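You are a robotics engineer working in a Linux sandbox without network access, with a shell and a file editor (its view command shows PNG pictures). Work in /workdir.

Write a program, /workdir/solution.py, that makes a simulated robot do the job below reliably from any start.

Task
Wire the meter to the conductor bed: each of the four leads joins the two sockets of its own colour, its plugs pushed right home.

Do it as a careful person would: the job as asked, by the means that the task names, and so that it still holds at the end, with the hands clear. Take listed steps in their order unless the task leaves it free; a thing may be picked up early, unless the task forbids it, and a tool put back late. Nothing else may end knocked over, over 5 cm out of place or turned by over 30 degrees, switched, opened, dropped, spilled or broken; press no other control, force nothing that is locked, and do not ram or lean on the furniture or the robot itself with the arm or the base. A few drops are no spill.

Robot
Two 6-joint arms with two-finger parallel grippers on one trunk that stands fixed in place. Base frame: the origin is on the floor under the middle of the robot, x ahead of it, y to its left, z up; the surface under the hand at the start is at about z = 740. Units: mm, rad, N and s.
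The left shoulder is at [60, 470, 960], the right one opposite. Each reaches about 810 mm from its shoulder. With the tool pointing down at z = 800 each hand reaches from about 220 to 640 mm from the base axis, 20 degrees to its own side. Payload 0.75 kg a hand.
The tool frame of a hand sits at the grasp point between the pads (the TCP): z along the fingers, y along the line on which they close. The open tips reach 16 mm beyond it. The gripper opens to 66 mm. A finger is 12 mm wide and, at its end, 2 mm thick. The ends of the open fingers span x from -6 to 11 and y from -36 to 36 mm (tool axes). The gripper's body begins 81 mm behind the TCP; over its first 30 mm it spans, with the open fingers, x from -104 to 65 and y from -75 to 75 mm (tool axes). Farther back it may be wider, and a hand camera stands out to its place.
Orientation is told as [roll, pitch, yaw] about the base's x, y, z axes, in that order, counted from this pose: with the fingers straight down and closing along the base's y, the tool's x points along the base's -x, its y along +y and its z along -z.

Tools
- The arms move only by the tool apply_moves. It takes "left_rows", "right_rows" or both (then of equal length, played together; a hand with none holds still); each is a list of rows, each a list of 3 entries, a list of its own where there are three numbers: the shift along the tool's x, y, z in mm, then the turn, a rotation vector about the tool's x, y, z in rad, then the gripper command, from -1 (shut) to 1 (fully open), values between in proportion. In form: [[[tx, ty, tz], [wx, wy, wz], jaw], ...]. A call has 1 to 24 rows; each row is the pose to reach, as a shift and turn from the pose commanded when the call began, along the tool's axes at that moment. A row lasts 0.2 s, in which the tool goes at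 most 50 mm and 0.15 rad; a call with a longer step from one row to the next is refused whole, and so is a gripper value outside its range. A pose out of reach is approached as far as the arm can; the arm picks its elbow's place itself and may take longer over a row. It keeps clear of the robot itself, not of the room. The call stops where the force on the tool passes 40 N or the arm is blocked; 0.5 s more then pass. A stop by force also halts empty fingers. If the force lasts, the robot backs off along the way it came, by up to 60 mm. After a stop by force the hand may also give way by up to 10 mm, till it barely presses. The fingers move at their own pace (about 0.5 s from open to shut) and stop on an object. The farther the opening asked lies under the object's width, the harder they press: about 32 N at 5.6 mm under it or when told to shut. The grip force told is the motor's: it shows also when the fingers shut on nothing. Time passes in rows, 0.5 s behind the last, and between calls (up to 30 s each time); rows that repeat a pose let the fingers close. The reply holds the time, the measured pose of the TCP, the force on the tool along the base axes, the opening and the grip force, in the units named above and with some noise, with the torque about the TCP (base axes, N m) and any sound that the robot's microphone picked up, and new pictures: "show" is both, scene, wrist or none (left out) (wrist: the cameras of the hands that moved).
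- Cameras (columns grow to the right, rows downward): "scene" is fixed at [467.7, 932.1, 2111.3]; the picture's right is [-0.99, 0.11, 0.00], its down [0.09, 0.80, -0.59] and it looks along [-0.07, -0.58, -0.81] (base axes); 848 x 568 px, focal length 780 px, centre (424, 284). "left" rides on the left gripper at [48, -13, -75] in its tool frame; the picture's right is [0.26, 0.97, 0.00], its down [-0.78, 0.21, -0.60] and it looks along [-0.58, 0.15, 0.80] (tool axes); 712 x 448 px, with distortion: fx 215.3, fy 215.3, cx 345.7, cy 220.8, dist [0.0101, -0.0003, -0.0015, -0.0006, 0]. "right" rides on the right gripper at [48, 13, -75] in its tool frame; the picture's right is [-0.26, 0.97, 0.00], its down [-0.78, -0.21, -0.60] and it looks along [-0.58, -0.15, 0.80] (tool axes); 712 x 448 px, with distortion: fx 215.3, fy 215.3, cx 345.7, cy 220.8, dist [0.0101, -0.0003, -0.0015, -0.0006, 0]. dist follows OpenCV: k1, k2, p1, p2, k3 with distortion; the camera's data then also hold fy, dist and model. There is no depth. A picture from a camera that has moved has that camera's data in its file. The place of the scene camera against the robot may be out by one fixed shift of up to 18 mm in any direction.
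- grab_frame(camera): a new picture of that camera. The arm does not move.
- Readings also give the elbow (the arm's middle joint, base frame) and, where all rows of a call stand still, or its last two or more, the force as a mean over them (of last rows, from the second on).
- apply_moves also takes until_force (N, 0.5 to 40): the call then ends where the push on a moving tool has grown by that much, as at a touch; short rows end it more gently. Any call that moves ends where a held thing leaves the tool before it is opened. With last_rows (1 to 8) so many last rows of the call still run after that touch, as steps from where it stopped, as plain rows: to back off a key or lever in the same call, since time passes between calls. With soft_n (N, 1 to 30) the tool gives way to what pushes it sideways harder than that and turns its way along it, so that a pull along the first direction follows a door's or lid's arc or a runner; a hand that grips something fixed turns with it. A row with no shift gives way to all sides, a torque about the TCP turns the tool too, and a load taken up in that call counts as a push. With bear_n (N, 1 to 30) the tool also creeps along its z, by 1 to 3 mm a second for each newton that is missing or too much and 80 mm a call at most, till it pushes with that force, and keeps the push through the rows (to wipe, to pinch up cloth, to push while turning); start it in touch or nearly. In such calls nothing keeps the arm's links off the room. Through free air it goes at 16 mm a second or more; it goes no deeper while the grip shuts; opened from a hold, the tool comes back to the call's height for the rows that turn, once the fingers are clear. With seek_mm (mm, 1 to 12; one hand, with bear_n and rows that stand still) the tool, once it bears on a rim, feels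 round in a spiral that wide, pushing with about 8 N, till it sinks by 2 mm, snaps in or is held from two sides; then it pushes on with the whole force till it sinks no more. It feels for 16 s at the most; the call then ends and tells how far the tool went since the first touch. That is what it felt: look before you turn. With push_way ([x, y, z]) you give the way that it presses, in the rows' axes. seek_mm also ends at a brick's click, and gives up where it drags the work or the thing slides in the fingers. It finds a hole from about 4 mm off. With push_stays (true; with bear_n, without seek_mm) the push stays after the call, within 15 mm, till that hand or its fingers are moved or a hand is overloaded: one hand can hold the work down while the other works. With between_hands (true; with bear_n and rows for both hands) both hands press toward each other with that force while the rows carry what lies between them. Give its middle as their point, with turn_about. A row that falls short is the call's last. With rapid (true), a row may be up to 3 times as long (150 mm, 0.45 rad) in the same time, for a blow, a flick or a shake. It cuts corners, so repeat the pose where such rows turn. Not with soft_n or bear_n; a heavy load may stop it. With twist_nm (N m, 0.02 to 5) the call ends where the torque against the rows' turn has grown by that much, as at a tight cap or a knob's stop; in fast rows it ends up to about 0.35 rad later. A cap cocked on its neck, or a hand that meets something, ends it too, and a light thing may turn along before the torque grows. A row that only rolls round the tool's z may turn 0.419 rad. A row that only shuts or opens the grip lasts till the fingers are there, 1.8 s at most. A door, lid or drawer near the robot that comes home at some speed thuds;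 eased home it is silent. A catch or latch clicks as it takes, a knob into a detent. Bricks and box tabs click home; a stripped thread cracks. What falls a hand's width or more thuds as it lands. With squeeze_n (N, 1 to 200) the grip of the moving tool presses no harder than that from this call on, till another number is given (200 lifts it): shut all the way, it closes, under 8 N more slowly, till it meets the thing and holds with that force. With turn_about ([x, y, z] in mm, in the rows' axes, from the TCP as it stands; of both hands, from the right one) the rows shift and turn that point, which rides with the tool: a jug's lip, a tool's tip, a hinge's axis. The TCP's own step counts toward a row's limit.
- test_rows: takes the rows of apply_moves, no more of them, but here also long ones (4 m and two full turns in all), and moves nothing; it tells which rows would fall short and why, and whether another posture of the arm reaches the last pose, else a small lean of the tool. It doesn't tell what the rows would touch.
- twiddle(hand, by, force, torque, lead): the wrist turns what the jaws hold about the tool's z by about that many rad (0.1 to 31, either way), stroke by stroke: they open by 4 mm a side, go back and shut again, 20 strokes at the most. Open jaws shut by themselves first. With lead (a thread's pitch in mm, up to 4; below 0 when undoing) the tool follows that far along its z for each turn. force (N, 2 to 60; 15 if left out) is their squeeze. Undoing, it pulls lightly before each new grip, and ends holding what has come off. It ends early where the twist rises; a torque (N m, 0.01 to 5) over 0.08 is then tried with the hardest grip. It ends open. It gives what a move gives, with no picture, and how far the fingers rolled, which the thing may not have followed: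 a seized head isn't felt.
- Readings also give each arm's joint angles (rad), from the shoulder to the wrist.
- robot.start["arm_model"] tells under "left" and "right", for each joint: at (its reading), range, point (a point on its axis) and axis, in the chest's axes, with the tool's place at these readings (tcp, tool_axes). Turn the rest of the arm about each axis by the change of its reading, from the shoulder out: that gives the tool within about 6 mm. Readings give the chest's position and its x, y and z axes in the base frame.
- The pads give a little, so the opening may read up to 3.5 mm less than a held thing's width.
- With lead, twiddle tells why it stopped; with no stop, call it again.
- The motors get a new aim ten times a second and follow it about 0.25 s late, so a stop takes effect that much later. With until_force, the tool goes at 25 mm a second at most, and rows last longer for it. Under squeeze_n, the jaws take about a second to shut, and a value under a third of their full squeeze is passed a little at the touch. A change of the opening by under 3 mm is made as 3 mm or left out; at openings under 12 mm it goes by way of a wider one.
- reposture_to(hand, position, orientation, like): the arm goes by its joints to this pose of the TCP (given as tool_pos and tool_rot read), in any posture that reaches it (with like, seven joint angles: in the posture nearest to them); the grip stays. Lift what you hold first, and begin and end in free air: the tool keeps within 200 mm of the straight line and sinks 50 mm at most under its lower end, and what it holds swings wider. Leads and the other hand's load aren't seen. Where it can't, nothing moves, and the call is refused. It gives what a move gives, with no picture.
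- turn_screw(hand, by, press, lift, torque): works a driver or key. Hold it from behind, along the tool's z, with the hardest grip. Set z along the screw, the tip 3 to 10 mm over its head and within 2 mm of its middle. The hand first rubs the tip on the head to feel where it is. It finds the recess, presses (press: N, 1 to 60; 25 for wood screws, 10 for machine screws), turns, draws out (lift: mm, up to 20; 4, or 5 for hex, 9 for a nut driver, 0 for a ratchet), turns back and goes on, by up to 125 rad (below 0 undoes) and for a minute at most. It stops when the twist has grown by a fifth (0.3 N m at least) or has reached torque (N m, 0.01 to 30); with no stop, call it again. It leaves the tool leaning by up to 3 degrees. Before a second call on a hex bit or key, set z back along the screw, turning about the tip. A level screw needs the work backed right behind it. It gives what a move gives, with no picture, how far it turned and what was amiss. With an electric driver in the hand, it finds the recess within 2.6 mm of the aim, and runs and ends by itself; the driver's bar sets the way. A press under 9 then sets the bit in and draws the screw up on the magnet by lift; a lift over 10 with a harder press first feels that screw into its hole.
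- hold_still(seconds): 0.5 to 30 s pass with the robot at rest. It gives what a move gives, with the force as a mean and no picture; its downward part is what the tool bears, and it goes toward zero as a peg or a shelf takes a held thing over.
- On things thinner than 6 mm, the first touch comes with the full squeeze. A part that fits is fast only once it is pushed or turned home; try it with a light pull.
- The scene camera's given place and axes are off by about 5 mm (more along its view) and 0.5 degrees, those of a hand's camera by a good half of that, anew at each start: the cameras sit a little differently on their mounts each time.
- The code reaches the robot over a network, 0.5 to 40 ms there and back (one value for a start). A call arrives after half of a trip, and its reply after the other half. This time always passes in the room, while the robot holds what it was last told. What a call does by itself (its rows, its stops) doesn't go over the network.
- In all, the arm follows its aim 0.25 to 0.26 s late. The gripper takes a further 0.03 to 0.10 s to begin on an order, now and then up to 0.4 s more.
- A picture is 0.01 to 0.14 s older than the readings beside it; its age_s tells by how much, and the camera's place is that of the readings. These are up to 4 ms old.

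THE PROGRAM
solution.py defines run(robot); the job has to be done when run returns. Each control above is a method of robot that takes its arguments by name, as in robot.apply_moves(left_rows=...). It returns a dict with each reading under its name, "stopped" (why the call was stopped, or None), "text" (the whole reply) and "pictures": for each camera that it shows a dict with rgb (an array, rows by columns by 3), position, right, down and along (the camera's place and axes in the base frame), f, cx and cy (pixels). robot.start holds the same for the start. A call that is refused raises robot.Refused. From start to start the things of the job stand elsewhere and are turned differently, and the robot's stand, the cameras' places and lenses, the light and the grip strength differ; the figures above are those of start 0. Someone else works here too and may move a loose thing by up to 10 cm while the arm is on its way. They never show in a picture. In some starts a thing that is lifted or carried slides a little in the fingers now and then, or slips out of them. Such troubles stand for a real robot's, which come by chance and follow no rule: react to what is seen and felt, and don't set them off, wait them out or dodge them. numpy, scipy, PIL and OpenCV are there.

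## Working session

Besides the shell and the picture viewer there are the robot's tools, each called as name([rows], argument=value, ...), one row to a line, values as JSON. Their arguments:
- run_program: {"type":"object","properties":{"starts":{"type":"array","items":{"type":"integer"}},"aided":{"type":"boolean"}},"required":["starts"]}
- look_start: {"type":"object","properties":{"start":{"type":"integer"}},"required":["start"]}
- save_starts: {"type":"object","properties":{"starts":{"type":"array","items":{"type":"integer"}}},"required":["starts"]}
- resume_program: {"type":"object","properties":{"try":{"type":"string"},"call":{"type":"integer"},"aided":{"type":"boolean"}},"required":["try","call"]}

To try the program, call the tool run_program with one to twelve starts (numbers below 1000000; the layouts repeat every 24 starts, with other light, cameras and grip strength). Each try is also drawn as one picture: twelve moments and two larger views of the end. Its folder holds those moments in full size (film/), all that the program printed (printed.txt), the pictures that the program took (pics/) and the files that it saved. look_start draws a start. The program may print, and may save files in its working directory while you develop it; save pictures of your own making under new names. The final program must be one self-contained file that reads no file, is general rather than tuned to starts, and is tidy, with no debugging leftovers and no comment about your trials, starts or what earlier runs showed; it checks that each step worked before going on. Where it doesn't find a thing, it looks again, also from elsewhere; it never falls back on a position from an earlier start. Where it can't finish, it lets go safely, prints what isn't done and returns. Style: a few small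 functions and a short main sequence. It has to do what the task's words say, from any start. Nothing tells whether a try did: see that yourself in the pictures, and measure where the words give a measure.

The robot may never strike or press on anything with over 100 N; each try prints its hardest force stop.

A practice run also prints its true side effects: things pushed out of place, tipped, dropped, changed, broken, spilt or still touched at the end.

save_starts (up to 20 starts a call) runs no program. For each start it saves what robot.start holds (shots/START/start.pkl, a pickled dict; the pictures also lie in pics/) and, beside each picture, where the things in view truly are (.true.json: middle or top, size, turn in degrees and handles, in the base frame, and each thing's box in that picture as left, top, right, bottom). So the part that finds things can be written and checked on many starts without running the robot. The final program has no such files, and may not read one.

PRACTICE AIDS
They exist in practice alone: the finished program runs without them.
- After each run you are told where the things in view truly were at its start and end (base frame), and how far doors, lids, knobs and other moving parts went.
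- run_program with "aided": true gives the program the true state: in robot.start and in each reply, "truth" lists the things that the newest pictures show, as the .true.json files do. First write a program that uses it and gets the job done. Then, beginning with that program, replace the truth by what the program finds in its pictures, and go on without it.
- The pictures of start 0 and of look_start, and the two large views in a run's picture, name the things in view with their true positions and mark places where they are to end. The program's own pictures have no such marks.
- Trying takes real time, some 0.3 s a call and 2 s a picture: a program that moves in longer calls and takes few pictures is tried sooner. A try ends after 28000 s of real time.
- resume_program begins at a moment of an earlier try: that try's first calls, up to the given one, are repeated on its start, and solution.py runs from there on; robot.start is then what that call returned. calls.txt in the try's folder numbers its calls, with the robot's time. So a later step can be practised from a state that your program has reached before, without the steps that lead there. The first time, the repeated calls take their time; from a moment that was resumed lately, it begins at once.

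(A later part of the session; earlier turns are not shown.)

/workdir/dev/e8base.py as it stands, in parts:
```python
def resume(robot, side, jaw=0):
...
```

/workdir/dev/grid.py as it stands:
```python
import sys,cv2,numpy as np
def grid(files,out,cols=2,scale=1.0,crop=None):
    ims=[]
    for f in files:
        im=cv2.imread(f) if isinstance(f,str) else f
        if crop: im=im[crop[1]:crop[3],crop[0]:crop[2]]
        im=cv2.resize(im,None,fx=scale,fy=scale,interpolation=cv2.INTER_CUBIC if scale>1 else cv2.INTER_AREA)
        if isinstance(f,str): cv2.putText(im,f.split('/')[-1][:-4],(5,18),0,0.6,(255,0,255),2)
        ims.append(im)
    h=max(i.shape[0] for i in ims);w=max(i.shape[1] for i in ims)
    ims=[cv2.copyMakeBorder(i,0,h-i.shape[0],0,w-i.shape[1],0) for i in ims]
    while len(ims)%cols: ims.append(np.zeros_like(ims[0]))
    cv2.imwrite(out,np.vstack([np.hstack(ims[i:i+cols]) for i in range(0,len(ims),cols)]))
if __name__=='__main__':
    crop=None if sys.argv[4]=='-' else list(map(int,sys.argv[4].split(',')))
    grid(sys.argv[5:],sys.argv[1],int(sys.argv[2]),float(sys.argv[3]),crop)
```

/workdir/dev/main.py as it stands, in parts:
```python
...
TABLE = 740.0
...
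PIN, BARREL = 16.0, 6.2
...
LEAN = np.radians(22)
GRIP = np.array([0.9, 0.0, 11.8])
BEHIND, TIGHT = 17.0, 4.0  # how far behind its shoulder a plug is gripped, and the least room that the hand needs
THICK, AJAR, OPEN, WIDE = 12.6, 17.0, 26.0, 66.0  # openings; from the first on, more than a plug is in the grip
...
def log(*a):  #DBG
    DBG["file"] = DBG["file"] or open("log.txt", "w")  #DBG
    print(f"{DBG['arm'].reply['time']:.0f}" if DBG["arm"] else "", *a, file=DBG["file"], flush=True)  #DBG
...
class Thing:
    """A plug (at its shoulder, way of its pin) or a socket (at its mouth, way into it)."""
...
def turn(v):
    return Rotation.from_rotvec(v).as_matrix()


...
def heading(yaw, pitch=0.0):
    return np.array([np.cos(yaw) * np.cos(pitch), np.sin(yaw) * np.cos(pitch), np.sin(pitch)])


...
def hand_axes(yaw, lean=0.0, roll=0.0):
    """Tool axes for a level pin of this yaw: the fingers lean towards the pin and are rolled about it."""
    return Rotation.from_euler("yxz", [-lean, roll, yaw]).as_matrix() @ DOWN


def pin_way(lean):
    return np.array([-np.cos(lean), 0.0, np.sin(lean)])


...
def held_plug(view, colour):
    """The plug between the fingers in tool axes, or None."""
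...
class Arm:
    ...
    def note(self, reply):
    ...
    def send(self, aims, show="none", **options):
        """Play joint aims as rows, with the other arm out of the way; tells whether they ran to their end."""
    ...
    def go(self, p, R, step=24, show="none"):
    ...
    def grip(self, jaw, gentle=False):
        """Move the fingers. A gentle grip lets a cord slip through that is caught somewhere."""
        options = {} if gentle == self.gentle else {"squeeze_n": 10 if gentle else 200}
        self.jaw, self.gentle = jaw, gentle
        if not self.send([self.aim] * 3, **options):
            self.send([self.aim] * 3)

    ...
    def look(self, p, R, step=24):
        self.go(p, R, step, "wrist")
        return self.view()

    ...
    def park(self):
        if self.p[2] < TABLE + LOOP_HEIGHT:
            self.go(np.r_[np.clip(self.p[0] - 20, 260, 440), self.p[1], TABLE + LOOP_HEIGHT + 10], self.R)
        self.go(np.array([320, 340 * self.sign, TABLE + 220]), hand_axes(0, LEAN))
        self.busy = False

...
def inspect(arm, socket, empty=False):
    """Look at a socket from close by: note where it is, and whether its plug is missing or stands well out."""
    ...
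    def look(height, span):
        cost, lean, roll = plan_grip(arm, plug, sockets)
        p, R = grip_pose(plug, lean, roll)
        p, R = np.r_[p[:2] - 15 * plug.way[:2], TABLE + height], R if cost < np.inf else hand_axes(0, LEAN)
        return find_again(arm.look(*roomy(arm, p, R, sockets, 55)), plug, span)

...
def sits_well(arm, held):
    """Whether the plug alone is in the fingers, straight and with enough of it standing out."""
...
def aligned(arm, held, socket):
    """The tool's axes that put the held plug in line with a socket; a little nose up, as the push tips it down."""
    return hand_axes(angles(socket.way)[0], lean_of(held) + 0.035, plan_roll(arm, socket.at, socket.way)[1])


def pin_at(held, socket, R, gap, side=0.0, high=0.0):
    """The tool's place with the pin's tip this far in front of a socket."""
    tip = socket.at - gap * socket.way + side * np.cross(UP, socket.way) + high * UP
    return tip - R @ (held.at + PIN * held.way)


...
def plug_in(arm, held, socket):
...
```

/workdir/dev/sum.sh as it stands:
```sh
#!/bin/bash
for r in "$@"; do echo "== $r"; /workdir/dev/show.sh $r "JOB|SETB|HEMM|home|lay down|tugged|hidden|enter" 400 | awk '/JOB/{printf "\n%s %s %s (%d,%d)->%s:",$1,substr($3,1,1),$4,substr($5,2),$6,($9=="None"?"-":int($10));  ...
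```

```bash
cd /workdir; sed -n 900,1400p dev/main.py
```

```text
        p, R = grip_pose(thing, lean, roll)
        p = p - R @ [np.sin(lean), 0, np.cos(lean)] * (height + 13 * abs(roll))
        found = find_again(arm.look(p, R, 12), thing, 24, find)
        return found if found and found.way @ thing.way > 0.5 else None

    for _ in range(3):
        found = look(20) or look(38) or look(56)
        if not found:
            raise Setback("the thing was lost from sight")
        settled, thing = np.linalg.norm(found.at - thing.at) < 8, found
        if settled:
            break
    return thing


def pinch(arm, p, R, ajar=False, gentle=False):
    """Lower the fingertips till they feel the table and shut them; if asked, in two steps with a new touch between."""
    depth = 2.5
    for jaw in [AJAR, 0] if ajar else [0]:
        for depth in np.arange(depth, 11, 3):
            arm.go(p - depth * UP, R, 5)
            short = arm.p[2] - p[2] + depth
            log("  down", depth, arm.p - p, arm.reply[arm.side + "_force"])  #DBG
            if short > 1.3:
                break
        if short > 4:
            depth -= short - 3
            arm.go(p - depth * UP, R, 5)
        arm.grip(jaw, gentle)
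    log("  shut", arm.p - p, arm.width, arm.reply[arm.side + "_grasp_force"])  #DBG


def pick_up(arm, plug, sockets, choosy):
    """Take a plug from the table; gives its pose in tool axes."""
    arm.jaw = OPEN
    plug = hover_over(arm, plug, sockets)
    cost, lean, roll = plan_grip(arm, plug, sockets)
    log("  grip", cost, np.degrees([lean, roll]), "room", round(clearance(*grip_pose(plug, lean, roll), sockets)), plug.crowded)  #DBG
    if cost == np.inf or clearance(*grip_pose(plug, lean, roll), sockets) < TIGHT or choosy and plug.crowded > 0.7:
        raise Hemmed(plug)
    plug = come_down(arm, plug, lean, roll, lying_plugs)
    p, R = grip_pose(plug, lean, roll)
    pinch(arm, p, R, ajar=abs(roll) > 0.25)
    if not 8 < arm.width < THICK:
        raise Hemmed(plug)
    arm.go(*roomy(arm, arm.p + 14 * UP - 10 * plug.way, R, sockets, 55), 8)
    view = arm.look(*roomy(arm, np.r_[arm.p[:2], TABLE + 80], R, sockets, 95))
    held = held_plug(view, plug.colour)
    log("  held", getattr(view, "held", None), arm.width, held and overlaid(view, Thing(held.colour, arm.p + arm.R @ held.at, arm.R @ held.way)))  #DBG
    if held and overlaid(view, Thing(held.colour, arm.p + arm.R @ held.at, arm.R @ held.way)) > 0.08:
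        arm.go(p + 10 * UP - 10 * plug.way, R, 10)
        raise Hemmed(plug)
    return held


def within_slack(p, piece, plug, sockets):
    """The place nearest to p to which a piece of cord can be drawn without a pull on the lead's other plug."""
    for socket in sockets:
        if socket.colour == piece.colour and socket.gap is not None:
            tail = socket.at - 45 * socket.way
            at_plug = plug.score > 0 and np.linalg.norm(piece.at - plug.at + 60 * plug.way) < 55
            slack = max(SLACK * at_plug, np.linalg.norm(piece.at - tail) + 30)
            p = tail + (p - tail) * min(1, slack / np.linalg.norm(p - tail))
    return p


def detour(piece, plug):
    """How far a piece of cord is from lying just behind a plug, with a toll on the bends that would join them."""
    chord = (plug.at - 15 * plug.way - piece.at + BEHIND * piece.way)[:2] + 1e-6
    bends = np.arccos(np.clip([unit(chord) @ plug.way[:2], abs(unit(chord) @ piece.way[:2])], -1, 1))
    return abs(np.linalg.norm(chord) - 53) + 1.5 * np.linalg.norm(chord) * bends @ bends


def choose_piece(arm, plug, sockets):
    """Look for the cord behind a plug; gives the piece of it that is best to grip, with the lean for that."""
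    behind = plug.at - 68 * plug.way
    for height in (170, 135, 220):
        p = np.r_[max(behind[0], 270), behind[1], TABLE + height]
        view = arm.overlook(*roomy(arm, p, hand_axes(0), sockets, 80))
        pieces = free_pieces(view, plug.colour, sockets, before_panels(p, sockets, 80), 190)
        costs = [detour(piece, plug) + 200 * piece.crowded + 70 * len(tried(piece, arm.tugs)) for piece in pieces]
        options = []
        for k in np.argsort(costs)[:40]:
            cost, lean, _ = plan_grip(arm, pieces[k], sockets, 0)
            if cost < np.inf and clearance(*grip_pose(pieces[k], lean, 0), sockets) > TIGHT:
                options.append((costs[k] + cost + 15 * (pieces[k].way @ plug.way < 0), pieces[k], lean))
        log("  piece", len(pieces), [(round(o[0]), o[1].at, o[1].way, o[1].dbg, o[2]) for o in sorted(options, key=lambda o: o[0])[:1]])  #DBG
        if options:
            return min(options, key=lambda option: option[0])[1:]
    raise Setback("no piece of the cord can be gripped")


def tug(arm, plug, sockets, spot):
    """Take a lead by its cord, behind a plug that cannot be gripped, and draw the plug out to a clear spot."""
    piece, lean = choose_piece(arm, plug, sockets)
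    arm.tugs.append((arm, piece))
    p, R = grip_pose(piece, lean, 0)
    arm.jaw = OPEN
    arm.go(*roomy(arm, p + 70 * UP, R, sockets, 55))
    piece = come_down(arm, piece, lean, 0, cord_pieces)
    p, R = grip_pose(piece, lean, 0)
    pinch(arm, p, R, gentle=True)
    if not 0.8 < arm.width < THICK:
        raise Setback("the fingers missed the cord")
    length = np.linalg.norm(plug.at - p) + 160 * (plug.score == 0)
    away = piece.way * np.sign(piece.way @ (p - plug.at))
    above = np.r_[spot[:2] + min(length, 60) * away[:2], TABLE + np.clip(length, 90, 220)]
    end = np.r_[above[0], above[1] + 0.7 * arm.sign * max(0, length - 80), p[2] + 8]
    log("  tug", plug.at, p, length, above, end)  #DBG
    for place in (p + 20 * away + 65 * UP, above, end):
        arm.go(*roomy(arm, within_slack(place, piece, plug, sockets), R, sockets, 70), 15)
    log("  tugged", arm.width, truth(arm, plug.colour, arm.p))  #DBG
    let_go(arm)


def let_go(arm):
    arm.grip(OPEN)
    arm.go(arm.p + 60 * UP, arm.R, 12)


def lean_of(held):
    return np.arctan2(held.way[2], -held.way[0])


def sits_well(arm, held):
    """Whether the plug alone is in the fingers, straight and with enough of it standing out."""
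    if held is None or not arm.holds() or arm.width > THICK:
        return False
    ahead = (held.at - GRIP) @ held.way
    low = (held.at - GRIP - ahead * held.way)[2]
    return 9.5 < ahead < 26 and low < 3.5 and -0.17 < lean_of(held) - LEAN < 0.25


def lay_down(arm, held, spot):
    """Lay the plug on the table, its pin towards the panels."""
    lean = np.clip(lean_of(held), -0.3, 0.7) if held else LEAN
    R = hand_axes(0, lean, plan_roll(arm, spot, heading(0))[1] / 2)
    corners = both_sides(FINGER[:3] + [0, BARREL, 0])
    if held:
        corners = np.r_[corners, [held.at + back * held.way - R.T @ UP * BARREL for back in (0, -30)]]
    p = np.r_[spot[:2], TABLE + 1 - (corners @ R.T)[:, 2].min()]
    arm.go(p + 55 * UP, R)
    with suppress(Setback):
        arm.go(p, R, 10)
    let_go(arm)


def aligned(arm, held, socket):
    """The tool's axes that put the held plug in line with a socket; a little nose up, as the push tips it down."""
    return hand_axes(angles(socket.way)[0], lean_of(held) + 0.035, plan_roll(arm, socket.at, socket.way)[1])


def pin_at(held, socket, R, gap, side=0.0, high=0.0):
    """The tool's place with the pin's tip this far in front of a socket."""
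    tip = socket.at - gap * socket.way + side * np.cross(UP, socket.way) + high * UP
    return tip - R @ (held.at + PIN * held.way)


def tip_of(arm, held, socket):
    """Where the pin's tip is against the socket's mouth: how deep, how far aside and how high."""
    offset = arm.p + arm.R @ (held.at + PIN * held.way) - socket.at
    return np.array([socket.way, np.cross(UP, socket.way), UP]) @ offset


def sight(arm, held, socket, gap, sides, doubt):
    """Measure a socket from in front of it, between the fingers; gives the view that showed it."""
    R = aligned(arm, held, socket)
    for side in sides:
        view = arm.look(pin_at(held, socket, R, gap, -arm.sign * side), R, 10)
        spots = socket.at + lattice([0], around(0.7 * gap, 1.5), around(0.7 * gap, 1.5))
        ring = next(find_rings(view, socket.colour, spots, socket.way, doubt), None)
        log("  sight", gap, side, "ring", ring and ring.at, ring and ring.way - socket.way, getattr(view, "ring", None), "tip-ring", ring and view.p + view.R @ (held.at + PIN * held.way) - ring.at, turn_of(arm.skew), truth(arm, held.colour, socket.at))  #DBG
        if ring:
            socket.at = arm.trim(ring, socket.way)
            return view
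    raise Setback("the socket does not show between the fingers")


def likeliest(misses):
    """Where to try the pin next. Meeting the panel late or early tells of an error along the line of sight."""
    places = lattice(around(6, 0.5), around(8, 0.5))
    depth = np.mean([1.2] + [miss[0] for miss in misses])
    chance = np.exp(-(((places - [0, 0.2 - 0.55 * depth]) / [2.5, 3]) ** 2).sum(1))
    for miss in misses:
        chance *= 1 - 0.9 * np.exp(-(np.linalg.norm(places - miss[1:], axis=1) / 1.8) ** 4)
    return places[chance.argmax()]


def enter(arm, held, socket):
    """Line the pin up and try it under a light push, till it slides in; gives the tool's level for that."""
    misses = []
    for _ in range(8):
        view = sight(arm, held, socket, 45, (0, 14, 24, -14), 0.1)
        held = held_plug(view, held.colour)
        log("  held", getattr(view, "held", None), arm.width)  #DBG
        if not sits_well(arm, held):
            raise Setback("the plug has shifted in the fingers")
        with suppress(Setback):
            sight(arm, held, socket, 20, (0, 5, 9), 0.005)
        R, place = aligned(arm, held, socket), likeliest(misses)
        for gap, step in ((6, 5), (-1, 3)):
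            arm.go(pin_at(held, socket, R, gap, *place), R, step)
        level, tips = arm.p[2], []
        e0 = tip_of(arm, held, socket)  #DBG
        for force in (6, 14, 18):
            arm.press(socket.way, force, level)
            tips.append(tip_of(arm, held, socket))
        if 1.5 < tips[-1][0] - tips[0][0] < 4:
            arm.press(socket.way, 18, level, 4)
            tips.append(tip_of(arm, held, socket))
        log("  enter", place, e0, *tips, arm.reply[arm.side + "_force"], truth(arm, held.colour, socket.at))  #DBG
        if tips[-1][0] > min(9, tips[0][0] + 4):
            return level
        misses.append(tips[0])
        arm.relax()
        arm.go(arm.p - 20 * socket.way, R, 6)
    raise Setback("the pin does not find the socket")


def press_home(arm, socket, level):
    """Push till the plug snaps in, let go and look at it."""
    for force in [22] if socket.home else (22, 25, 28):
        if arm.snapped:
            break
        arm.press(socket.way, force, level, 6)
        log("  press", force, *arm.dbg, arm.p, arm.reply[arm.side + "_force"], arm.reply.get("heard"), truth(arm, socket.colour, socket.at))  #DBG
    if arm.snapped:
        arm.press(socket.way, 16, arm.p[2])
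    arm.relax()
    socket.home |= arm.snapped
    socket.snapped |= arm.snapped
    arm.grip(OPEN)
    log("  home", arm.snapped, truth(arm, socket.colour, socket.at))  #DBG
    arm.go(arm.p - 40 * arm.R[:, 2], arm.R, 8)
    if inspect(arm, socket) and socket.gap is not None:
        socket.home = socket.gap < (5 if socket.home else 2)


def press_again(arm, socket):
    """Take a fresh grip on a plug in its socket and press it; one that binds goes home without the old strain."""
    held = Thing(socket.colour, GRIP + BEHIND * pin_way(LEAN), pin_way(LEAN))
    R = aligned(arm, held, socket)
    p = pin_at(held, socket, R, max(socket.gap, 2) - PIN, high=-1)
    arm.jaw, arm.snapped = OPEN, False
    arm.go(p - 30 * R[:, 2], R)
    arm.go(p, R, 6)
    arm.grip(0)
    if not arm.holds():
        socket.home = False
        raise Setback("the fingers missed the plug")
    press_home(arm, socket, arm.p[2])


def plug_in(arm, held, socket):
    R = aligned(arm, held, socket)
    arm.go(pin_at(held, socket, R, 60, high=25), R)
    arm.snapped = False
    level = enter(arm, held, socket)
    socket.gap = 5.0
    press_home(arm, socket, level)
    if socket.gap is not None and not socket.home:
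        secure(handiest((arm, arm.other), socket), socket)


def secure(arm, socket):
    """Look at a socket again and press its plug at least once more, and further while it seems to stand out."""
    inspect(arm, socket)
    for tries in range(3):
        if socket.gap is not None and not (tries and socket.home):
            socket.home &= socket.gap < 5
            press_again(arm, socket)
    socket.home |= socket.snapped and socket.gap < 6


def back_away(arm, sockets, spot):
    """Draw back from the panels, lay down whatever is held and lift the open hand."""
    arm.relax()
    if not arm.holds():
        arm.grip(OPEN)
    if arm.p[2] > TABLE + 35:
        arm.go(*roomy(arm, arm.p, arm.R, sockets, 75), 8)
    arm.go(np.r_[arm.p[:2] - 40 * arm.R[:2, 2], max(arm.p[2], TABLE + 80)], arm.R, 12)
    if arm.holds():
        lay_down(arm, None, spot)


def recover(arm, sockets, spot):
    """Free the hand after a setback. Where a cord holds it back, it puts its plug down right there."""
    for _ in range(3):
        with suppress(Setback):
            back_away(arm, sockets, spot)
            return
        with suppress(Setback):
            if arm.holds():
                arm.go(np.r_[arm.p[:2], TABLE + 25], arm.R, 8)
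        with suppress(Setback):
            arm.grip(OPEN)


@contextmanager
def recovery(arms, sockets, spot):
    try:
        yield
    except Setback:
        log("SETBACK", __import__("sys").exc_info()[1])  #DBG
        recover(max(arms, key=lambda arm: arm.busy), sockets, spot)


# ---------------------------------------------------------------- the job

def move_plug(arm, plug, socket, sockets, spot, tries):
    """Put a plug into its socket, or else bring it where it is better to get at."""
    try:
        if plug.score == 0 or tries == 2:
            raise Hemmed(plug)
        held = pick_up(arm, plug, sockets, choosy=tries == 0)
    except Hemmed as hemmed:
        log("HEMMED")  #DBG
        if arm.p[2] < TABLE + 50:
            let_go(arm)
        plug = hemmed.args[0]
        tug(arm if arm.sign * (plug.at - 68 * plug.way)[1] > -25 else arm.other, plug, sockets, spot)
        return
    if socket and sits_well(arm, held):
        plug_in(arm, held, socket)
    else:
        log("  lay down", spot)  #DBG
        lay_down(arm, held, spot)


def search(arms, sockets, attempts):
    """Look the whole table over; gives the views, and the plugs that show or else where they are likely to be."""
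    views = {arm: survey(arm, sockets, wide=True) for arm in arms}
    plugs = {arm: loose_plugs(views[arm], sockets) for arm in arms}
    if not choose_job(arms, sum(plugs.values(), []), sockets, attempts):
        hidden = [hidden_plug(sum(views.values(), []), colour, sockets) for colour in unfinished(sockets)]
        plugs[arms[0]] += [plug for plug in hidden if plug]
    return views, plugs


def fill_sockets(arms, sockets):
    """Bring plug after plug to its socket, looking the table over again after each."""
    views = {arm: survey(arm, sockets) for arm in arms}
    plugs, attempts = {arm: loose_plugs(views[arm], sockets) for arm in arms}, []
    for _ in range(24):
        if DBG["arm"].reply["time"] > LIMIT: return  #DBG
        job = choose_job(arms, sum(plugs.values(), []), sockets, attempts)
        if job is None and unfinished(sockets):
            views, plugs = search(arms, sockets, attempts)
            job = choose_job(arms, sum(plugs.values(), []), sockets, attempts)
        if job is None:
            return
        arm, plug, socket = job
        log("JOB", arm.side, plug.colour, plug.at, "->", socket and socket.at)  #DBG
        seen, side = sum(views.values(), []), arm.sign * np.clip(arm.sign * plug.at[1], 70, 250)
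        spot = clear_spot(seen, sockets, plug.at, (side - 80, side + 80) if socket else (-30, 30))
        with recovery(arms, sockets, clear_spot(seen, sockets, plug.at, (plug.at[1] - 50, plug.at[1] + 50))):
            move_plug(arm, plug, socket, sockets, spot, len(tried(plug, attempts)))
        if socket is None or socket.gap is None:
            attempts.append((arm, plug))
        arm = arm if arm.busy else arm.other
        views[arm] = survey(arm, sockets)
        arm.send([arm.aim], "scene"); log("STATE", [(t["name"][:3], *np.int32(t["centre"]).tolist()) for t in arm.reply.get("truth", []) if "plug" in t["name"]])  #DBG
        plugs[arm] = loose_plugs(views[arm], sockets)
        plugs[arm.other] = [other for other in plugs[arm.other] if other.colour != plug.colour]


def check_sockets(arms, sockets):
    """Go over all the plugs again, since a dragged cord may have drawn one out a little."""
    log("JOB", "check", "all", [0, 0], "->", None)  #DBG
    for socket in sorted(sockets, key=lambda socket: socket.at[1]):
        with recovery(arms, sockets, np.array([350, 0, TABLE])):
            secure(handiest(arms, socket), socket)


def report(sockets):
    for colour in COLOURS:
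        count = sum(socket.home for socket in sockets if socket.colour == colour)
        if count < 2:
            print(f"Not done: the {colour} lead has only {count} of its 2 plugs pushed home.")


def run(robot):
    arms = left, right = Arm(robot, "left"), Arm(robot, "right")
    left.other, right.other = right, left
    for arm in arms:
        arm.find_fingers()
        log(arm.side, arm.offset)  #DBG
    with suppress(Setback):
        right.park()
    sockets = find_sockets(arms)
    for _ in range(4):
        if DBG["arm"].reply["time"] > LIMIT: break  #DBG
        if not all(socket.home for socket in sockets):
            fill_sockets(arms, sockets)
            check_sockets(arms, sockets)
    for arm in arms:
        with suppress(Setback):
            arm.park()
    report(sockets)
```

```bash
cd /workdir; cat dev/e8base.py; echo ------; cat dev/e8.py; echo -----; cat dev/patchlib.py; echo ----; cat dev/seg.sh dev/state.sh dev/sum2.sh; ls; ls runs 2>/dev/null | tail -20
```

```text
def resume(robot, side, jaw=0):
    st = pickle.load(open('/workdir/shots/0/start.pkl', 'rb'))
    for k in ('arm_model', 'chest position'): robot.start.setdefault(k, st[k])
    arms = left, right = Arm(robot, "left"), Arm(robot, "right")
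    left.other, right.other = right, left
    a = left if side == 'left' else right
    a.jaw = jaw; a.aim = a.q - a.lag(a.q); a.note(robot.start)
    return a

def load(arm, way, force, q):
    J = arm.pose(q)[2]
    rest = q - arm.lag(q, np.clip(2000 * np.linalg.solve(J, np.r_[way, 0, 0, 0]), -1, 1))
    return rest + GIVE * (force * way @ J[:3])


def press2(self, way, force, wiggle=0.0, comp=0.0):
    J = self.pose(self.q)[2]
    rest = self.q - self.lag(self.q, np.clip(2000 * np.linalg.solve(J, np.r_[way, 0, 0, 0]), -1, 1) * [1, comp, comp, 1, 1, 1])
    side, aims = np.cross(UP, way), []
    for phase in np.linspace(0, 2 * np.pi, 13 if wiggle else 1):
        load = force * way + wiggle * (0.5 * np.sin(2 * phase) * side - np.sin(phase) * UP)
        torque = load @ J[:3, 0]
        load -= side * (torque - np.clip(torque, -SWING, SWING)) / (side @ J[:3, 0])
        aims.append(rest + GIVE * (load @ J[:3]))
    return self.send([*np.linspace(self.aim, aims[0], 4)[1:], *aims, aims[-1]])


def press3(self, way, force, wiggle=0.0, comp=1.0, yaw=0.05):
    J = self.pose(self.q)[2]
    rest = self.q - self.lag(self.q, np.clip(2000 * np.linalg.solve(J, np.r_[way, 0, 0, 0]), -1, 1) * [1, comp, comp, 1, 1, 1])
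    side, aims = np.cross(UP, way), []
    swivel = np.linalg.solve(J, np.r_[-25 * side, 200 * UP])
    for phase in np.linspace(0, 2 * np.pi, 13 if wiggle else 1):
        load = force * way + wiggle * (0.5 * np.sin(2 * phase) * side - np.sin(phase) * UP)
        torque = load @ J[:3, 0]
        load -= side * (torque - np.clip(torque, -SWING, SWING)) / (side @ J[:3, 0])
        aims.append(rest + GIVE * (load @ J[:3]) + swivel * yaw * np.sin(2 * phase))
    return self.send([*np.linspace(self.aim, aims[0], 4)[1:], *aims, aims[-1]])
------

def run(robot):
    arm = resume(robot, 'left')
    socket = Thing('yellow', np.array([527, 28., 782]), heading(0.01))
    q0 = arm.q.copy()
    def st(n): log('   ', n, *getattr(arm, 'dbg', ()), arm.p, ((arm.q - q0) * 1000).round(), arm.reply['left_force'], arm.reply['left_ft_torque'], arm.reply.get('heard'), truth(arm, socket.colour, socket.at))
    arm.relax(); st('start')
    for f in (22, 25, 28):
        arm.press(socket.way, f, 6); st(f)
        if arm.snapped: break
    arm.relax(); st('end')
-----
import re
s=open('dev/main.py').read()
def rep(a,b,n=1):
    global s
    assert s.count(a)>=1,a
    assert n!=1 or s.count(a)==1,(s.count(a),a)
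    s=s.replace(a,b)
def func(name,new):
    global s
    m=re.search(r'^def '+name+r'\(.*?(?=^\n\n(def |class |# ---|@data)|\Z)',s,re.S|re.M)
    assert m,name
    s=s[:m.start()]+new.strip('\n')+'\n'+s[m.end():]
----
#!/bin/bash
# seg.sh run t0 t1 [width]
awk -v a=$2 -v b=$3 '$1>=a && $1<=b' /workdir/runs/$1/log.txt | grep -vE "^[0-9]+ (survey|  jobs)" | sed -E 's/array\(//g; s/np.float64//g; s/\]\)/]/g; s/ +/ /g; s/\[ /[/g; s/stopped in row//; s/\(the readings are.*one//; s/; the commanded pose is now the measured one//; s/([0-9]\.[0-9][0-9])[0-9]+/\1/g' | cut -c1-${4:-220}
#!/bin/bash
awk -v a=${2:-0} -v b=${3:-9999} '$1>=a && $1<=b' /workdir/runs/$1/log.txt | grep STATE | sed "s/[(',]//g; s/ 746)/;/g; s/ 782)/*;/g; s/STATE//" | cut -c1-200
#!/bin/bash
for r in /workdir/runs/$1_*; do /workdir/dev/sum.sh $(basename $r) | tr '\n' ' ' | sed 's/->[-0-9]*:/:/g; s/SETBACK the/!/g; s/black/k/g; s/yellow/y/g; s/blue/b/g; s/ red/ r/g; s/ H/ /g; s/ c all (0,0)/ CHECK/g'; echo; done
__pycache__
dev
pics
runs
shots
solution.py
start0
view
028_start72
029_start57
030_start57
031_start57
032_start57
033_start57
034_start57
035_start57
036_start50
036_start51
036_start53
036_start57
036_start58
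036_start60
036_start61
036_start62
036_start63
036_start64
036_start65
036_start66
```

```bash
cd /workdir; dev/sum2.sh 036; dev/state.sh 036_start53 0 2000; ls runs/036_start53 runs/036_start53/film
```

```text
== 036_start50  56 l r (239,15): e T 126 r k (415,-117): e e e F T 234 l r (289,-2): e T 297 r k (345,-150): e T F F F 429 l b (448,45): lay 469 l b (416,13): e e e T 554 r b (347,-63): e T 605 r y (250,-99): e T 658 r y (431,-171): lay 687 l y (303,50): e e T 741 CHECK: F F F F F F F F 
== 036_start51  56 r k (434,-25): e T 113 r k (377,13): e T 170 r y (277,-170): e T 220 l r (442,174): e T 276 l r (398,-1): ! plug is not where it was seen; 294 l b (511,162): lay 328 l b (465,120): e T 372 l r (431,-73): EM tug 421 r b (461,-114): e T 467 r y (389,-241): EM tug 503 l y (321,-46): e T 550 l r (351,-35): e T 588 CHECK: F F F F F F F F 
== 036_start53  57 l r (266,-2): e F T 145 l r (343,64): e T 203 r k (437,-158): lay 252 r k (316,-72): e T 306 l b (505,164): lay 343 r k (467,-202): e T 401 r y (436,-44): e T 448 l y (483,15): EM tug 486 r y (499,-1): EM tug 533 r b (319,-4): e T 584 r y (499,63): EM SETBACK no piece of the cord can be gripped; 609 l y (499,54): EM SETBACK no piece of the cord can be gripped; 641 l b (502,155): lay 672 r b (373,-42): e T 729 l y (490,65): EM SETBACK no piece of the cord can be gripped; 777 r y (497,63): EM SETBACK no piece of the cord can be gripped; hidden y [516.3 19.9 746.2] [1. 0. 0.] 6; 834 l y (586,19): EM SETBACK no piece of the cord can be gripped; hidden y [514.9 19.5 746.2] [1. 0. 0.] 6; 886 l y (584,19): EM SETBACK no piece of the cord can be gripped; hidden y [515.8 20.3 746.2] [1. 0. 0.] 6; 938 l y (585,20): EM SETBACK no piece of the cord can be gripped; hidden y [516.52 -75.8 746.2 ] [0.97 -0.26; 986 r y (584,-93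): EM SETBACK no piece of the cord can be gripped; hidden y [516.62 -76.3 746.2 ] [0.97 -0.26; 1034 r y (584,-94): EM SETBACK no piece of the cord can be gripped; hidden y [515. 19.6 746.2] [1. 0. 0.] 6; 1083 l y (585,19): EM SETBACK no piece of the cord can be gripped; hidden y [515.8 20.5 746.2] [1. 0. 0.] 6; 1135 CHECK: F F F F F F F 1288 l y (502,42): EM SETBACK no piece of the cord can be gripped; 1324 r y (498,51): EM SETBACK no piece of the cord can be gripped; 1348 r y (499,51): EM SETBACK no piece of the cord can be gripped; 1365 l y (498,51): EM SETBACK no piece of the cord can be gripped; hidden y [511.69 -90.05 746.2 ] [0.79 -0.6; 1425 r y (567,-132): EM SETBACK no piece of the cord can be gripped; hidden y [509.02 -83.9 746.2 ] [0.87 -0.5 ; 1474 r y (569,-118): EM SETBACK no piece of the cord can be gripped; hidden y [511.49 -89.75 746.2 ] [0.79 -0.6; 1522 r y (567,-132): EM SETBACK no piece of the cord can be gripped; hidden y [513.19 -91.45 746.2 ] [0.79 -0.6; 1570 r y (568,-134): EM SETBACK no piece of the cord can be gripped; hidden y [513.19 -90.85 746.2 ] [0.79 -0.6; 1619 CHECK: F F F F F F F 1767 l y (500,50): EM SETBACK no piece of the cord can be gripped; 1798 r y (500,50): EM SETBACK no piece of the cord can be gripped; 1822 CHECK: F F F F F F F 
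== 036_start57  58 l r (250,70): e T 123 l r (294,83): e T 181 r k (459,-4): e T 246 r k (461,9): ! plug has shifted in the fingers; 293 r k (364,4): e T 356 r y (242,-70): e T 410 l y (398,-115): e T 460 l b (501,112): EM tug 507 l b (481,103): EM tug 552 l b (320,92): e F T 677 l b (541,39): EM tug 720 r b (387,58): e T 766 CHECK: F F F F F F F F 
== 036_start58  57 l r (246,60): e T 117 l r (305,52): e T 178 r b (481,44): e T 234 r b (426,-64): e T 285 r y (391,-147): e F T 369 r k (438,-47): ! plug has shifted in the fingers; 419 r k (334,-7): e T 471 r y (277,-40): lay 502 l y (314,79): e T 554 r k (345,29): e T 608 CHECK: F F F F F F F F 
== 036_start60  57 l r (270,136): e T 122 r b (322,-14): e T 179 r k (475,54): ! move was stopped; 216 l r (322,156): e T 274 l b (444,-43): e T 325 r y (258,-110): e e T 392 r y (303,-96): lay 424 l y (307,19): e T 478 r k (435,42): EM tug 525 r k (565,-392): ! plug is not where it was seen; 544 r k (566,-392): ! plug is not where it was seen; 564 r k (358,-73): e T 612 l k (442,27): lay 650 r k (352,75): e e T 707 CHECK: F F F F F F F F F F 
== 036_start61  56 r k (437,-101): e T 119 l b (440,117): e T 190 l y (249,-33): lay 225 l y (318,-7): e T 275 l r (327,32): e T 328 r k (398,-190): e T 378 r y (324,-65): e T 429 l r (387,22): e T 477 l b (367,54): lay 507 r b (380,-55): e T 547 CHECK: F F F F F F F F 
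== 036_start62  69 l r (287,55): e T 126 l r (352,102): e T 177 r k (328,-39): ! move was stopped; 207 r k (395,-62): e F T 286 l b (487,-72): lay 326 r b (439,-53): e T 379 r b (337,-141): e T 433 r y (403,-287): e T 481 r y (526,-294): ! plug is not where it was seen; 498 r y (526,-294): ! plug is not where it was seen; 515 r k (329,-38): e e T 576 r y (529,-305): EM tug 612 l y (383,-95): e T 653 CHECK: F F F F F F F F 
== 036_start63  56 r k (490,-39): lay 101 r k (404,-39): e T 156 r k (359,-3): e e e T 239 l b (502,190): ! move was stopped; 277 l r (339,60): e T 338 l r (395,60): e T 390 r y (347,-134): e T 439 l b (443,172): ! move was stopped; 469 r y (421,-198): lay 498 l y (420,-70): e T 552 l b (483,189): EM ! fingers missed the cord; 591 l b (437,176): EM ! fingers missed the cord; 654 l b (406,207): e T 714 l b (399,316): lay 743 r b (365,29): e T 790 CHECK: F F F F F F F F 
== 036_start64  57 l r (262,108): e T 127 l b (441,72): e T 178 r b (399,36): e T 238 l r (323,101): e T 298 r k (446,-126): ! move was stopped; 330 r y (244,7): EM tug 388 l y (236,5): lay 423 l y (309,69): e T 467 l y (379,-18): e T 512 r k (403,-159): e T 570 r k (484,-117): e T 612 CHECK: F F F F F F F F 
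== 036_start65  57 r k (433,-163): e T 109 r k (346,-67): e T 167 l r (343,180): e T 218 r y (276,17): e T 270 l b (409,83): e T 328 r b (321,35): lay 361 r b (341,-80): e T 413 l r (392,189): e T 487 l y (224,6): e T 535 CHECK: F F F F F F F F 
== 036_start66  57 l r (255,12): e T 119 r y (438,-30): e T 175 l y (409,52): e T 226 r k (421,-149): e T 281 r k (326,88): e T 331 l b (463,87): lay 370 l r (330,109): e T 420 r b (397,-20): e T 469 r b (319,-113): e T 514 CHECK: F F F F F F F F 
145  [blu 441 132; blu 491 152; red 517 280*; red 335 75; bla 384 -197; bla 430 -170; yel 372 -54; yel 426 -53;]
203  [blu 441 132; blu 491 152; red 517 280*; red 517 25*; bla 384 -197; bla 430 -170; yel 372 -54; yel 426 -53;]
252  [blu 441 132; blu 491 152; red 517 280*; red 517 25*; bla 386 -179; bla 311 -86; yel 372 -54; yel 426 -53;]
306  [blu 441 132; blu 491 152; red 517 280*; red 517 25*; bla 446 -200; bla 517 -125*; yel 372 -54; yel 426 -53;]
343  [blu 453 130; blu 379 32; red 517 280*; red 517 25*; bla 446 -200; bla 517 -125*; yel 372 -54; yel 426 -53;]
401  [blu 453 130; blu 379 32; red 517 280*; red 517 25*; bla 517 -380*; bla 517 -125*; yel 372 -54; yel 426 -53;]
448  [blu 453 130; blu 379 32; red 517 280*; red 517 25*; bla 517 -380*; bla 517 -125*; yel 468 2; yel 517 -25*;]
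486  [blu 453 130; blu 380 32; red 517 280*; red 517 25*; bla 517 -380*; bla 517 -125*; yel 483 -2; yel 516 -25*;]
533  [blu 456 130; blu 311 -6; red 517 280*; red 517 25*; bla 517 -380*; bla 517 -125*; yel 485 1; yel 516 -25*;]
584  [blu 484 128; blu 517 -75*; red 517 280*; red 517 25*; bla 517 -380*; bla 517 -125*; yel 493 42; yel 516 -25*;]
609  [blu 484 128; blu 517 -75*; red 517 280*; red 517 25*; bla 517 -380*; bla 517 -125*; yel 493 42; yel 516 -25*;]
641  [blu 484 128; blu 517 -75*; red 517 280*; red 517 25*; bla 517 -380*; bla 517 -125*; yel 493 42; yel 516 -25*;]
672  [blu 356 -38 747) blu 517 -75*; red 517 280*; red 517 25*; bla 517 -380*; bla 517 -125*; yel 493 42; yel 516 -25*;]
729  [blu 517 -280*; blu 517 -75*; red 517 279*; red 517 25*; bla 517 -380*; bla 517 -125*; yel 493 42; yel 516 -25*;]
750  [blu 517 -280*; blu 517 -75*; red 517 279*; red 517 25*; bla 517 -380*; bla 517 -125*; yel 493 42; yel 516 -25*;]
805  [blu 517 -280*; blu 517 -75*; red 517 279*; red 517 25*; bla 517 -380*; bla 517 -125*; yel 493 42; yel 516 -25*;]
859  [blu 517 -280*; blu 517 -75*; red 517 279*; red 517 25*; bla 517 -380*; bla 517 -125*; yel 493 42; yel 516 -25*;]
911  [blu 517 -280*; blu 517 -75*; red 517 279*; red 517 25*; bla 517 -380*; bla 517 -125*; yel 493 42; yel 516 -25*;]
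957  [blu 517 -280*; blu 517 -75*; red 517 279*; red 517 25*; bla 517 -380*; bla 517 -125*; yel 493 42; yel 516 -25*;]
1006  [blu 517 -280*; blu 517 -75*; red 517 279*; red 517 25*; bla 517 -380*; bla 517 -125*; yel 493 42; yel 516 -25*;]
1054  [blu 517 -280*; blu 517 -75*; red 517 279*; red 517 25*; bla 517 -380*; bla 517 -125*; yel 493 42; yel 516 -25*;]
1108  [blu 517 -280*; blu 517 -75*; red 517 279*; red 517 25*; bla 517 -380*; bla 517 -125*; yel 493 42; yel 516 -25*;]
1324  [blu 517 -280*; blu 517 -75*; red 517 279*; red 517 25*; bla 517 -380*; bla 517 -125*; yel 494 34; yel 517 -25*;]
1348  [blu 517 -280*; blu 517 -75*; red 517 279*; red 517 25*; bla 517 -380*; bla 517 -125*; yel 494 34; yel 517 -25*;]
1365  [blu 517 -280*; blu 517 -75*; red 517 279*; red 517 25*; bla 517 -380*; bla 517 -125*; yel 494 34; yel 517 -25*;]
1396  [blu 517 -280*; blu 517 -75*; red 517 279*; red 517 25*; bla 517 -380*; bla 517 -125*; yel 494 34; yel 517 -25*;]
1445  [blu 517 -280*; blu 517 -75*; red 517 279*; red 517 25*; bla 517 -380*; bla 517 -125*; yel 494 34; yel 517 -25*;]
1493  [blu 517 -280*; blu 517 -75*; red 517 279*; red 517 25*; bla 517 -380*; bla 517 -125*; yel 494 34; yel 517 -25*;]
1542  [blu 517 -280*; blu 517 -75*; red 517 279*; red 517 25*; bla 517 -380*; bla 517 -125*; yel 494 34; yel 517 -25*;]
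1590  [blu 517 -280*; blu 517 -75*; red 517 279*; red 517 25*; bla 517 -380*; bla 517 -125*; yel 494 34; yel 517 -25*;]
1798  [blu 517 -280*; blu 517 -75*; red 517 279*; red 517 24*; bla 517 -380*; bla 517 -125*; yel 495 29 747) yel 517 -25*;]
1822  [blu 517 -280*; blu 517 -75*; red 517 279*; red 517 24*; bla 517 -380*; bla 517 -125*; yel 495 29 747) yel 517 -25*;]
runs/036_start53:
calls.txt
film
film.png
log.txt
pics
pics.txt
printed.txt
solution.py
truth.txt

runs/036_start53/film:
00_0s.png
01_91s.png
02_189s.png
03_341s.png
04_562s.png
05_729s.png
06_957s.png
07_1297s.png
08_1445s.png
09_1590s.png
10_1798s.png
11_1954s.png
```

```bash
cd /workdir; dev/seg.sh 036_start53 250 700 200 | grep -E "JOB|SETBACK|HEMMED|tug|piece|grip|lay|STOP" | head -70
```

```text
252 JOB right black [316.4 -72.2 746.2] -> [520.53 -124.09 785.16]
262 grip 5.49 [22. 0.] room 30 0.0
306 JOB left blue [505.98 164.22 746.2 ] -> None
318 grip 43.88 [22. 20.] room 12 0.0
328 lay down [360. 30. 746.2]
343 JOB right black [467.47 -202.55 746.2 ] -> [518.48 -379.17 782.5 ]
353 grip 0.0 [22. 0.] room 26 0.0
401 JOB right yellow [436.18 -44.01 746.2 ] -> [522.44 -24.37 785.37]
408 grip 8.34 [22. 0.] room 12 0.0
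448 JOB left yellow [483.3 15.53 746.2 ] -> [521.71 170.5 786.4 ]
458 grip 54.52 [22. -20.] room 3 0.03
458 HEMMED
462 piece 16 [(79, [364.33, -25.28, 746.2 ], [0.92, 0.38, 0. ], [0.83, 0.05], (0.38))]
471 tug [474.96 -3.81 748.96] [343.65 -31.01 757.64] 134.37 [234.57 47.04 874.38] [234.57 85.1 765.64]
477 tugged 2.9 ([482.0, -1.0, 746.0], 90, 93.0)
486 JOB right yellow [499.62 -1.32 746.2 ] -> None
495 grip 65.50 [22. 0.] room -7 0.09
495 HEMMED
499 piece 14 [(441, [366.81, 37.25, 746.2 ], [-0.71, 0.71, 0. ], [0.7, 1.5], (0.38))]
512 tug [492.61 2.1 747.67] [381.38 17.28 757.64] 112.70 [292.4 6.53 852.7 ] [292.4 -16.37 765.64]
518 tugged 12.2 ([485.0, 3.0, 747.0], 90, 99.0)
533 JOB right blue [319.68 -4.05 746.2 ] -> [521.32 -74.97 785.99]
539 grip 10.0 [22. 10.] room 28 0.35
584 JOB right yellow [499.66 63.01 746.2 ] -> None
589 grip 73.19 [22. -20.] room -3 0.5
589 HEMMED
596 piece 2 []
597 piece 0 []
599 piece 0 []
599 SETBACK no piece of the cord can be gripped
609 JOB left yellow [499.69 54.97 746.2 ] -> [521.71 170.5 786.4 ]
618 grip 102.14 [8. -30.] room 0 1.5
618 HEMMED
627 piece 0 []
628 piece 4 []
630 piece 2 []
630 SETBACK no piece of the cord can be gripped
641 JOB left blue [502.1 155.22 746.2 ] -> None
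649 grip 10.0 [22. -10.] room 16 0.0
657 lay down [330. -30. 746.2]
672 JOB right blue [373.55 -42.83 746.2 ] -> [521.92 -280.1 785.15]
680 grip 0.0 [22. 0.] room 66 0.0
```

View /workdir/runs/036_start53/film/05_729s.png

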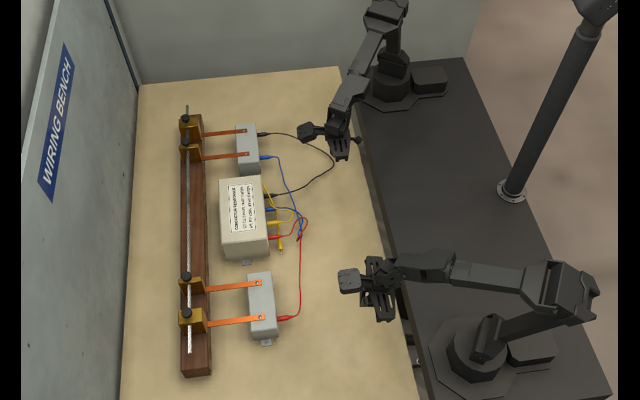

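```bash
cd /workdir; cat > dev/e8.py <<'EOF'

def take_hold(arm, socket):
    held = Thing(socket.colour, GRIP + BEHIND * pin_way(LEAN), pin_way(LEAN))
    R = aligned(arm, held, socket)
    p = pin_at(held, socket, R, max(socket.gap, 2) - PIN, high=-1)
    arm.jaw, arm.snapped = OPEN, False
    arm.go(p - 30 * R[:, 2], R)
    arm.go(p, R, 6)
    arm.grip(0)


def run(robot):
    arm = resume(robot, 'right')
    arm.offset, arm.other.offset = np.array([1.85,0.91,0.66]), np.array([1.24,0.48,1.37])
    arm.skew = turn([0,0.05,-0.04]); arm.note(robot.start); arm.busy = True
    socket = Thing('yellow', np.array([522, -24., 785]), heading(0.0), gap=1.0)
    def st(n):
        arm.send([arm.aim], "scene")
        log('   ', n, arm.p, arm.width, arm.reply['right_force'], arm.reply.get('heard'), [(t["name"][:3], *np.int32(t["centre"]).tolist()) for t in arm.reply.get("truth", []) if "plug" in t["name"]])
    inspect(arm, socket)
    take_hold(arm, socket); st('hold')
    R = arm.R
    arm.go(arm.p - 50 * socket.way, R, 5); st('out')
    arm.go(np.array([340, -100, TABLE + 250]), hand_axes(0, 0.6), 20); st('up1')
    arm.go(np.array([320, -180, TABLE + 450]), hand_axes(0, 1.0), 20); st('up2')
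    arm.go(np.array([320, -180, TABLE + 600]), hand_axes(0, 1.3), 20); st('up3')
    arm.go(np.array([340, -180, TABLE + 520]), hand_axes(0, 1.2), 15); st('down1')
    arm.go(np.array([270, -100, TABLE + 380]), hand_axes(0, 0.8), 15); st('down2')
    arm.go(np.array([270, 0, TABLE + 200]), hand_axes(0, 0.5), 15); st('down3')
    view = arm.look(np.array([400, -24, TABLE + 100]), hand_axes(0, LEAN)); 
    held = held_plug(view, 'yellow'); log(view.held, sits_well(arm, held)); st('front')
    socket.gap = None
    plug_in(arm, held, socket); st('in')
    arm.park(); st('parked')
EOF
cat dev/main.py dev/e8base.py dev/e8.py > solution.py
```

```text
(no output)
```

resume_program(try="036_start53", call=275, aided=true)

```text
start 53: the program ran to its end; ended at 676 s after 39 calls; force stops 0; side effects: none; picture: runs/037_start53/film.png
truly, at the start (base frame, mm): blue meter lead middle [409.0, 288.0, 743.0]; blue banana plug middle [441.0, 132.0, 746.0], turned 115.0 degrees; blue banana plug middle [491.0, 152.0, 746.0], turned 161.0 degrees; red meter lead middle [343.0, 135.0, 743.0]; red banana plug middle [267.0, -5.0, 746.0], turned 63.0 degrees; red banana plug middle [318.0, -22.0, 746.0], turned 59.0 degrees; black meter lead middle [465.0, -328.0, 743.0]; black banana plug middle [384.0, -197.0, 746.0], turned 14.0 degrees; black banana plug middle [430.0, -170.0, 746.0], turned -101.0 degrees; yellow meter lead middle [350.0, -196.0, 743.0]; yellow banana plug middle [372.0, -54.0, 746.0], turned -35.0 degrees; yellow banana plug middle [426.0, -53.0, 746.0], turned -120.0 degrees
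truly, at the end (base frame, mm): blue meter lead middle [393.0, 30.0, 753.0]; blue banana plug middle [484.0, 128.0, 746.0], turned -30.0 degrees; blue banana plug middle [517.0, -75.0, 782.0], turned 73.0 degrees; red meter lead middle [408.0, 140.0, 764.0]; red banana plug middle [517.0, 280.0, 782.0], turned -91.0 degrees; red banana plug middle [517.0, 25.0, 782.0], turned 92.0 degrees; black meter lead middle [376.0, -253.0, 763.0]; black banana plug middle [517.0, -380.0, 782.0], turned -91.0 degrees; black banana plug middle [517.0, -125.0, 782.0], turned -92.0 degrees; yellow meter lead middle [348.0, -155.0, 753.0]; yellow banana plug middle [370.0, -371.0, 747.0], turned 23.0 degrees; yellow banana plug middle [517.0, -25.0, 782.0], turned -87.0 degrees
```

```bash
cd /workdir; dev/seg.sh 037_start53 0 2000 330 | sed "s/[(',]//g"; ls runs/037_start53/pics | grep scene.png; cat dev/pics.py
```

```text
612 inspect right yellow [522. -24. 785.] seated [521.21 -23.8 785.18 -0. 0. 3.1 0.98 0.96] ring None [516.0 -25.0 782.0] 90 -91.0)
617 hold [500.1 -26.8 794.5] 11.5 [-13.9 -15.7 5.4] None [blu 484 128 746) blu 517 -75 782) red 517 280 782) red 517 25 782) bla 517 -380 782) bla 517 -125 782) yel 493 42 746) yel 516 -25 781)]
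621 out [448.7 -30.3 791.1] 11.5 [9.9 12.7 -7.0] None [blu 484 128 746) blu 517 -75 782) red 517 280 782) red 517 25 782) bla 517 -380 782) bla 517 -125 782) yel 495 43 747) yel 465 -28 777)]
625 up1 [338.2 -101.3 988.3] 11.3 [5.7 10.8 -1.9] None [blu 484 128 746) blu 517 -75 782) red 517 280 782) red 517 25 782) bla 517 -380 782) bla 517 -125 782) yel 449 16 746) yel 359 -101 980)]
629 up2 [318.8 -181.1 1190.7] 11.3 [2.1 1.7 -6.1] None [blu 484 128 746) blu 517 -75 782) red 517 280 782) red 517 25 782) bla 517 -380 782) bla 517 -125 782) yel 302 -154 761) yel 341 -180 1193)]
632 up3 [321.8 -179.2 1337.7] 11.3 [-0.8 -7.9 -8.8] None [blu 484 128 746) blu 517 -75 782) red 517 280 782) red 517 25 782) bla 517 -380 782) bla 517 -125 782) yel 406 -328 831) yel 341 -179 1345)]
634 down1 [340. -180.8 1261. ] 11.3 [1.5 10.6 4.8] None [blu 484 128 746) blu 517 -75 782) red 517 280 782) red 517 25 782) bla 517 -380 782) bla 517 -125 782) yel 375 -329 766) yel 361 -180 1268)]
638 down2 [271.8 -99.4 1119.3] 11.3 [-0.8 -6.6 -1.7] None [blu 484 128 746) blu 517 -75 782) red 517 280 782) red 517 25 782) bla 517 -380 782) bla 517 -125 782) yel 387 -347 752) yel 294 -98 1117)]
643 down3 [271.3 0.7 940.3] 11.3 [-2.6 -4.4 1.8] None [blu 484 128 746) blu 517 -75 782) red 517 280 782) red 517 25 782) bla 517 -380 782) bla 517 -125 782) yel 393 -350 747) yel 291 1 930)]
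645 [17.63 0.13 -0.56 0.01 0. 0.93 0.75] True
646 front [401.4 -25.6 842.7] 11.3 [-2.9 -2.5 1.9] None [blu 484 128 746) blu 517 -75 782) red 517 280 782) red 517 25 782) bla 517 -380 782) bla 517 -125 782) yel 370 -371 747) yel 419 -26 830)]
648 sight 45 0 ring [521.71 -25.83 785.02] [-0. 0.02 -0. ] [1. 0.9 -0.02] tip-ring [-43.12 4.43 2.55] [-0. 0.05 -0.04] [458.0 -21.0 785.0] 91 -97.0)
648 held [17.24 0.25 -0.52 0.01 0.01 0.92 0.83] 11.3
650 sight 20 0 ring [524.1 -27.18 784.54] [-0. -0. 0.] [0.91 0.58 0.01] tip-ring [-22.22 -0.63 2.23] [0. 0.05 -0.02] [481.0 -27.0 784.0] 91 -96.0)
658 enter [0. -0.5] [0.85 1.1 0.29] [2.24 0.7 0.45] [6.25 0.28 0.97] [8.36 0.33 0.96] [-20.2 -5.0 0.3] [511.0 -26.0 782.0] 90 -89.0)
662 press 22 1 0.5 [500.9 -29.9 796.9] [-17.3 -0.2 -1.7] snap [517.0 -26.0 783.0] 88 -76.0)
666 home True [517.0 -25.0 782.0] 90 -87.0)
669 inspect right yellow [524.1 -27.15 784.52] seated [522.55 -25.13 785.72 -0. 0.01 0.93 0.98 0.97] ring None [517.0 -25.0 782.0] 90 -87.0)
670 in [467.6 -25.7 826.2] 65.9 [-8.8 -10.4 1.6] None [blu 484 128 746) blu 517 -75 782) red 517 280 782) red 517 25 782) bla 517 -380 782) bla 517 -125 782) yel 370 -371 747) yel 517 -25 782)]
676 parked [317.7 -339.8 957.8] 65.9 [7.2 5.0 -1.4] None [blu 484 128 746) blu 517 -75 782) red 517 280 782) red 517 25 782) bla 517 -380 782) bla 517 -125 782) yel 370 -371 747) yel 517 -25 782)]
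319_scene.png
324_scene.png
326_scene.png
328_scene.png
330_scene.png
332_scene.png
334_scene.png
336_scene.png
338_scene.png
340_scene.png
355_scene.png
358_scene.png
# pics.py run t0 t1 [cols scale] : pictures taken between two sim times (pics.txt if there, else approx)
import sys,json,glob,os
sys.path.insert(0,'dev')
from grid import grid
import cv2,numpy as np
run,t0,t1=sys.argv[1],float(sys.argv[2]),float(sys.argv[3])
fs=sorted([f for f in glob.glob(f'runs/{run}/pics/*.png') if '/000_' not in f],key=lambda f:int(f.split('/')[-1].split('_')[0]))
calls=[float(l.split()[1]) for l in open(f'runs/{run}/calls.txt')]
n=np.array([int(f.split('/')[-1].split('_')[0]) for f in fs])
if os.path.exists(f'runs/{run}/pics.txt'): ts=[float(x) for x in open(f'runs/{run}/pics.txt').read().split()]
else: ts=np.interp(n*len(calls)/(n[-1]+2),np.arange(1,len(calls)+1),calls)
ims=[]
for f,t in zip(fs,ts):
    if t0<=t<=t1:
        im=cv2.imread(f);im=cv2.rotate(im,cv2.ROTATE_180) if 'scene' not in f else im
        cv2.putText(im,f"{f.split('/')[-1][:-4]} t={t:.0f}",(5,25),0,.9,(255,0,255),2);ims.append(im)
grid(ims,'view/a.png',int(sys.argv[4]) if len(sys.argv)>4 else 3,float(sys.argv[5]) if len(sys.argv)>5 else .7)
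print(len(ims))
```

```bash
cd /workdir; cat > dev/scn.py <<'EOF'
import sys,glob,cv2
sys.path.insert(0,'dev')
from grid import grid
fs=sorted(glob.glob(f'runs/{sys.argv[1]}/pics/*scene.png'),key=lambda f:int(f.split('/')[-1].split('_')[0]))
fs=[f for f in fs if '/000_' not in f]
a,b=(int(sys.argv[2]),int(sys.argv[3])) if len(sys.argv)>3 else (0,99)
ims=[cv2.imread(f)[60:500,230:620] for f in fs[a:b]]
grid(ims,'view/a.png',int(sys.argv[4]) if len(sys.argv)>4 else 4,1.0)
print(len(fs))
EOF
python3 dev/scn.py 037_start53 2 12 5
```

```text
12
```

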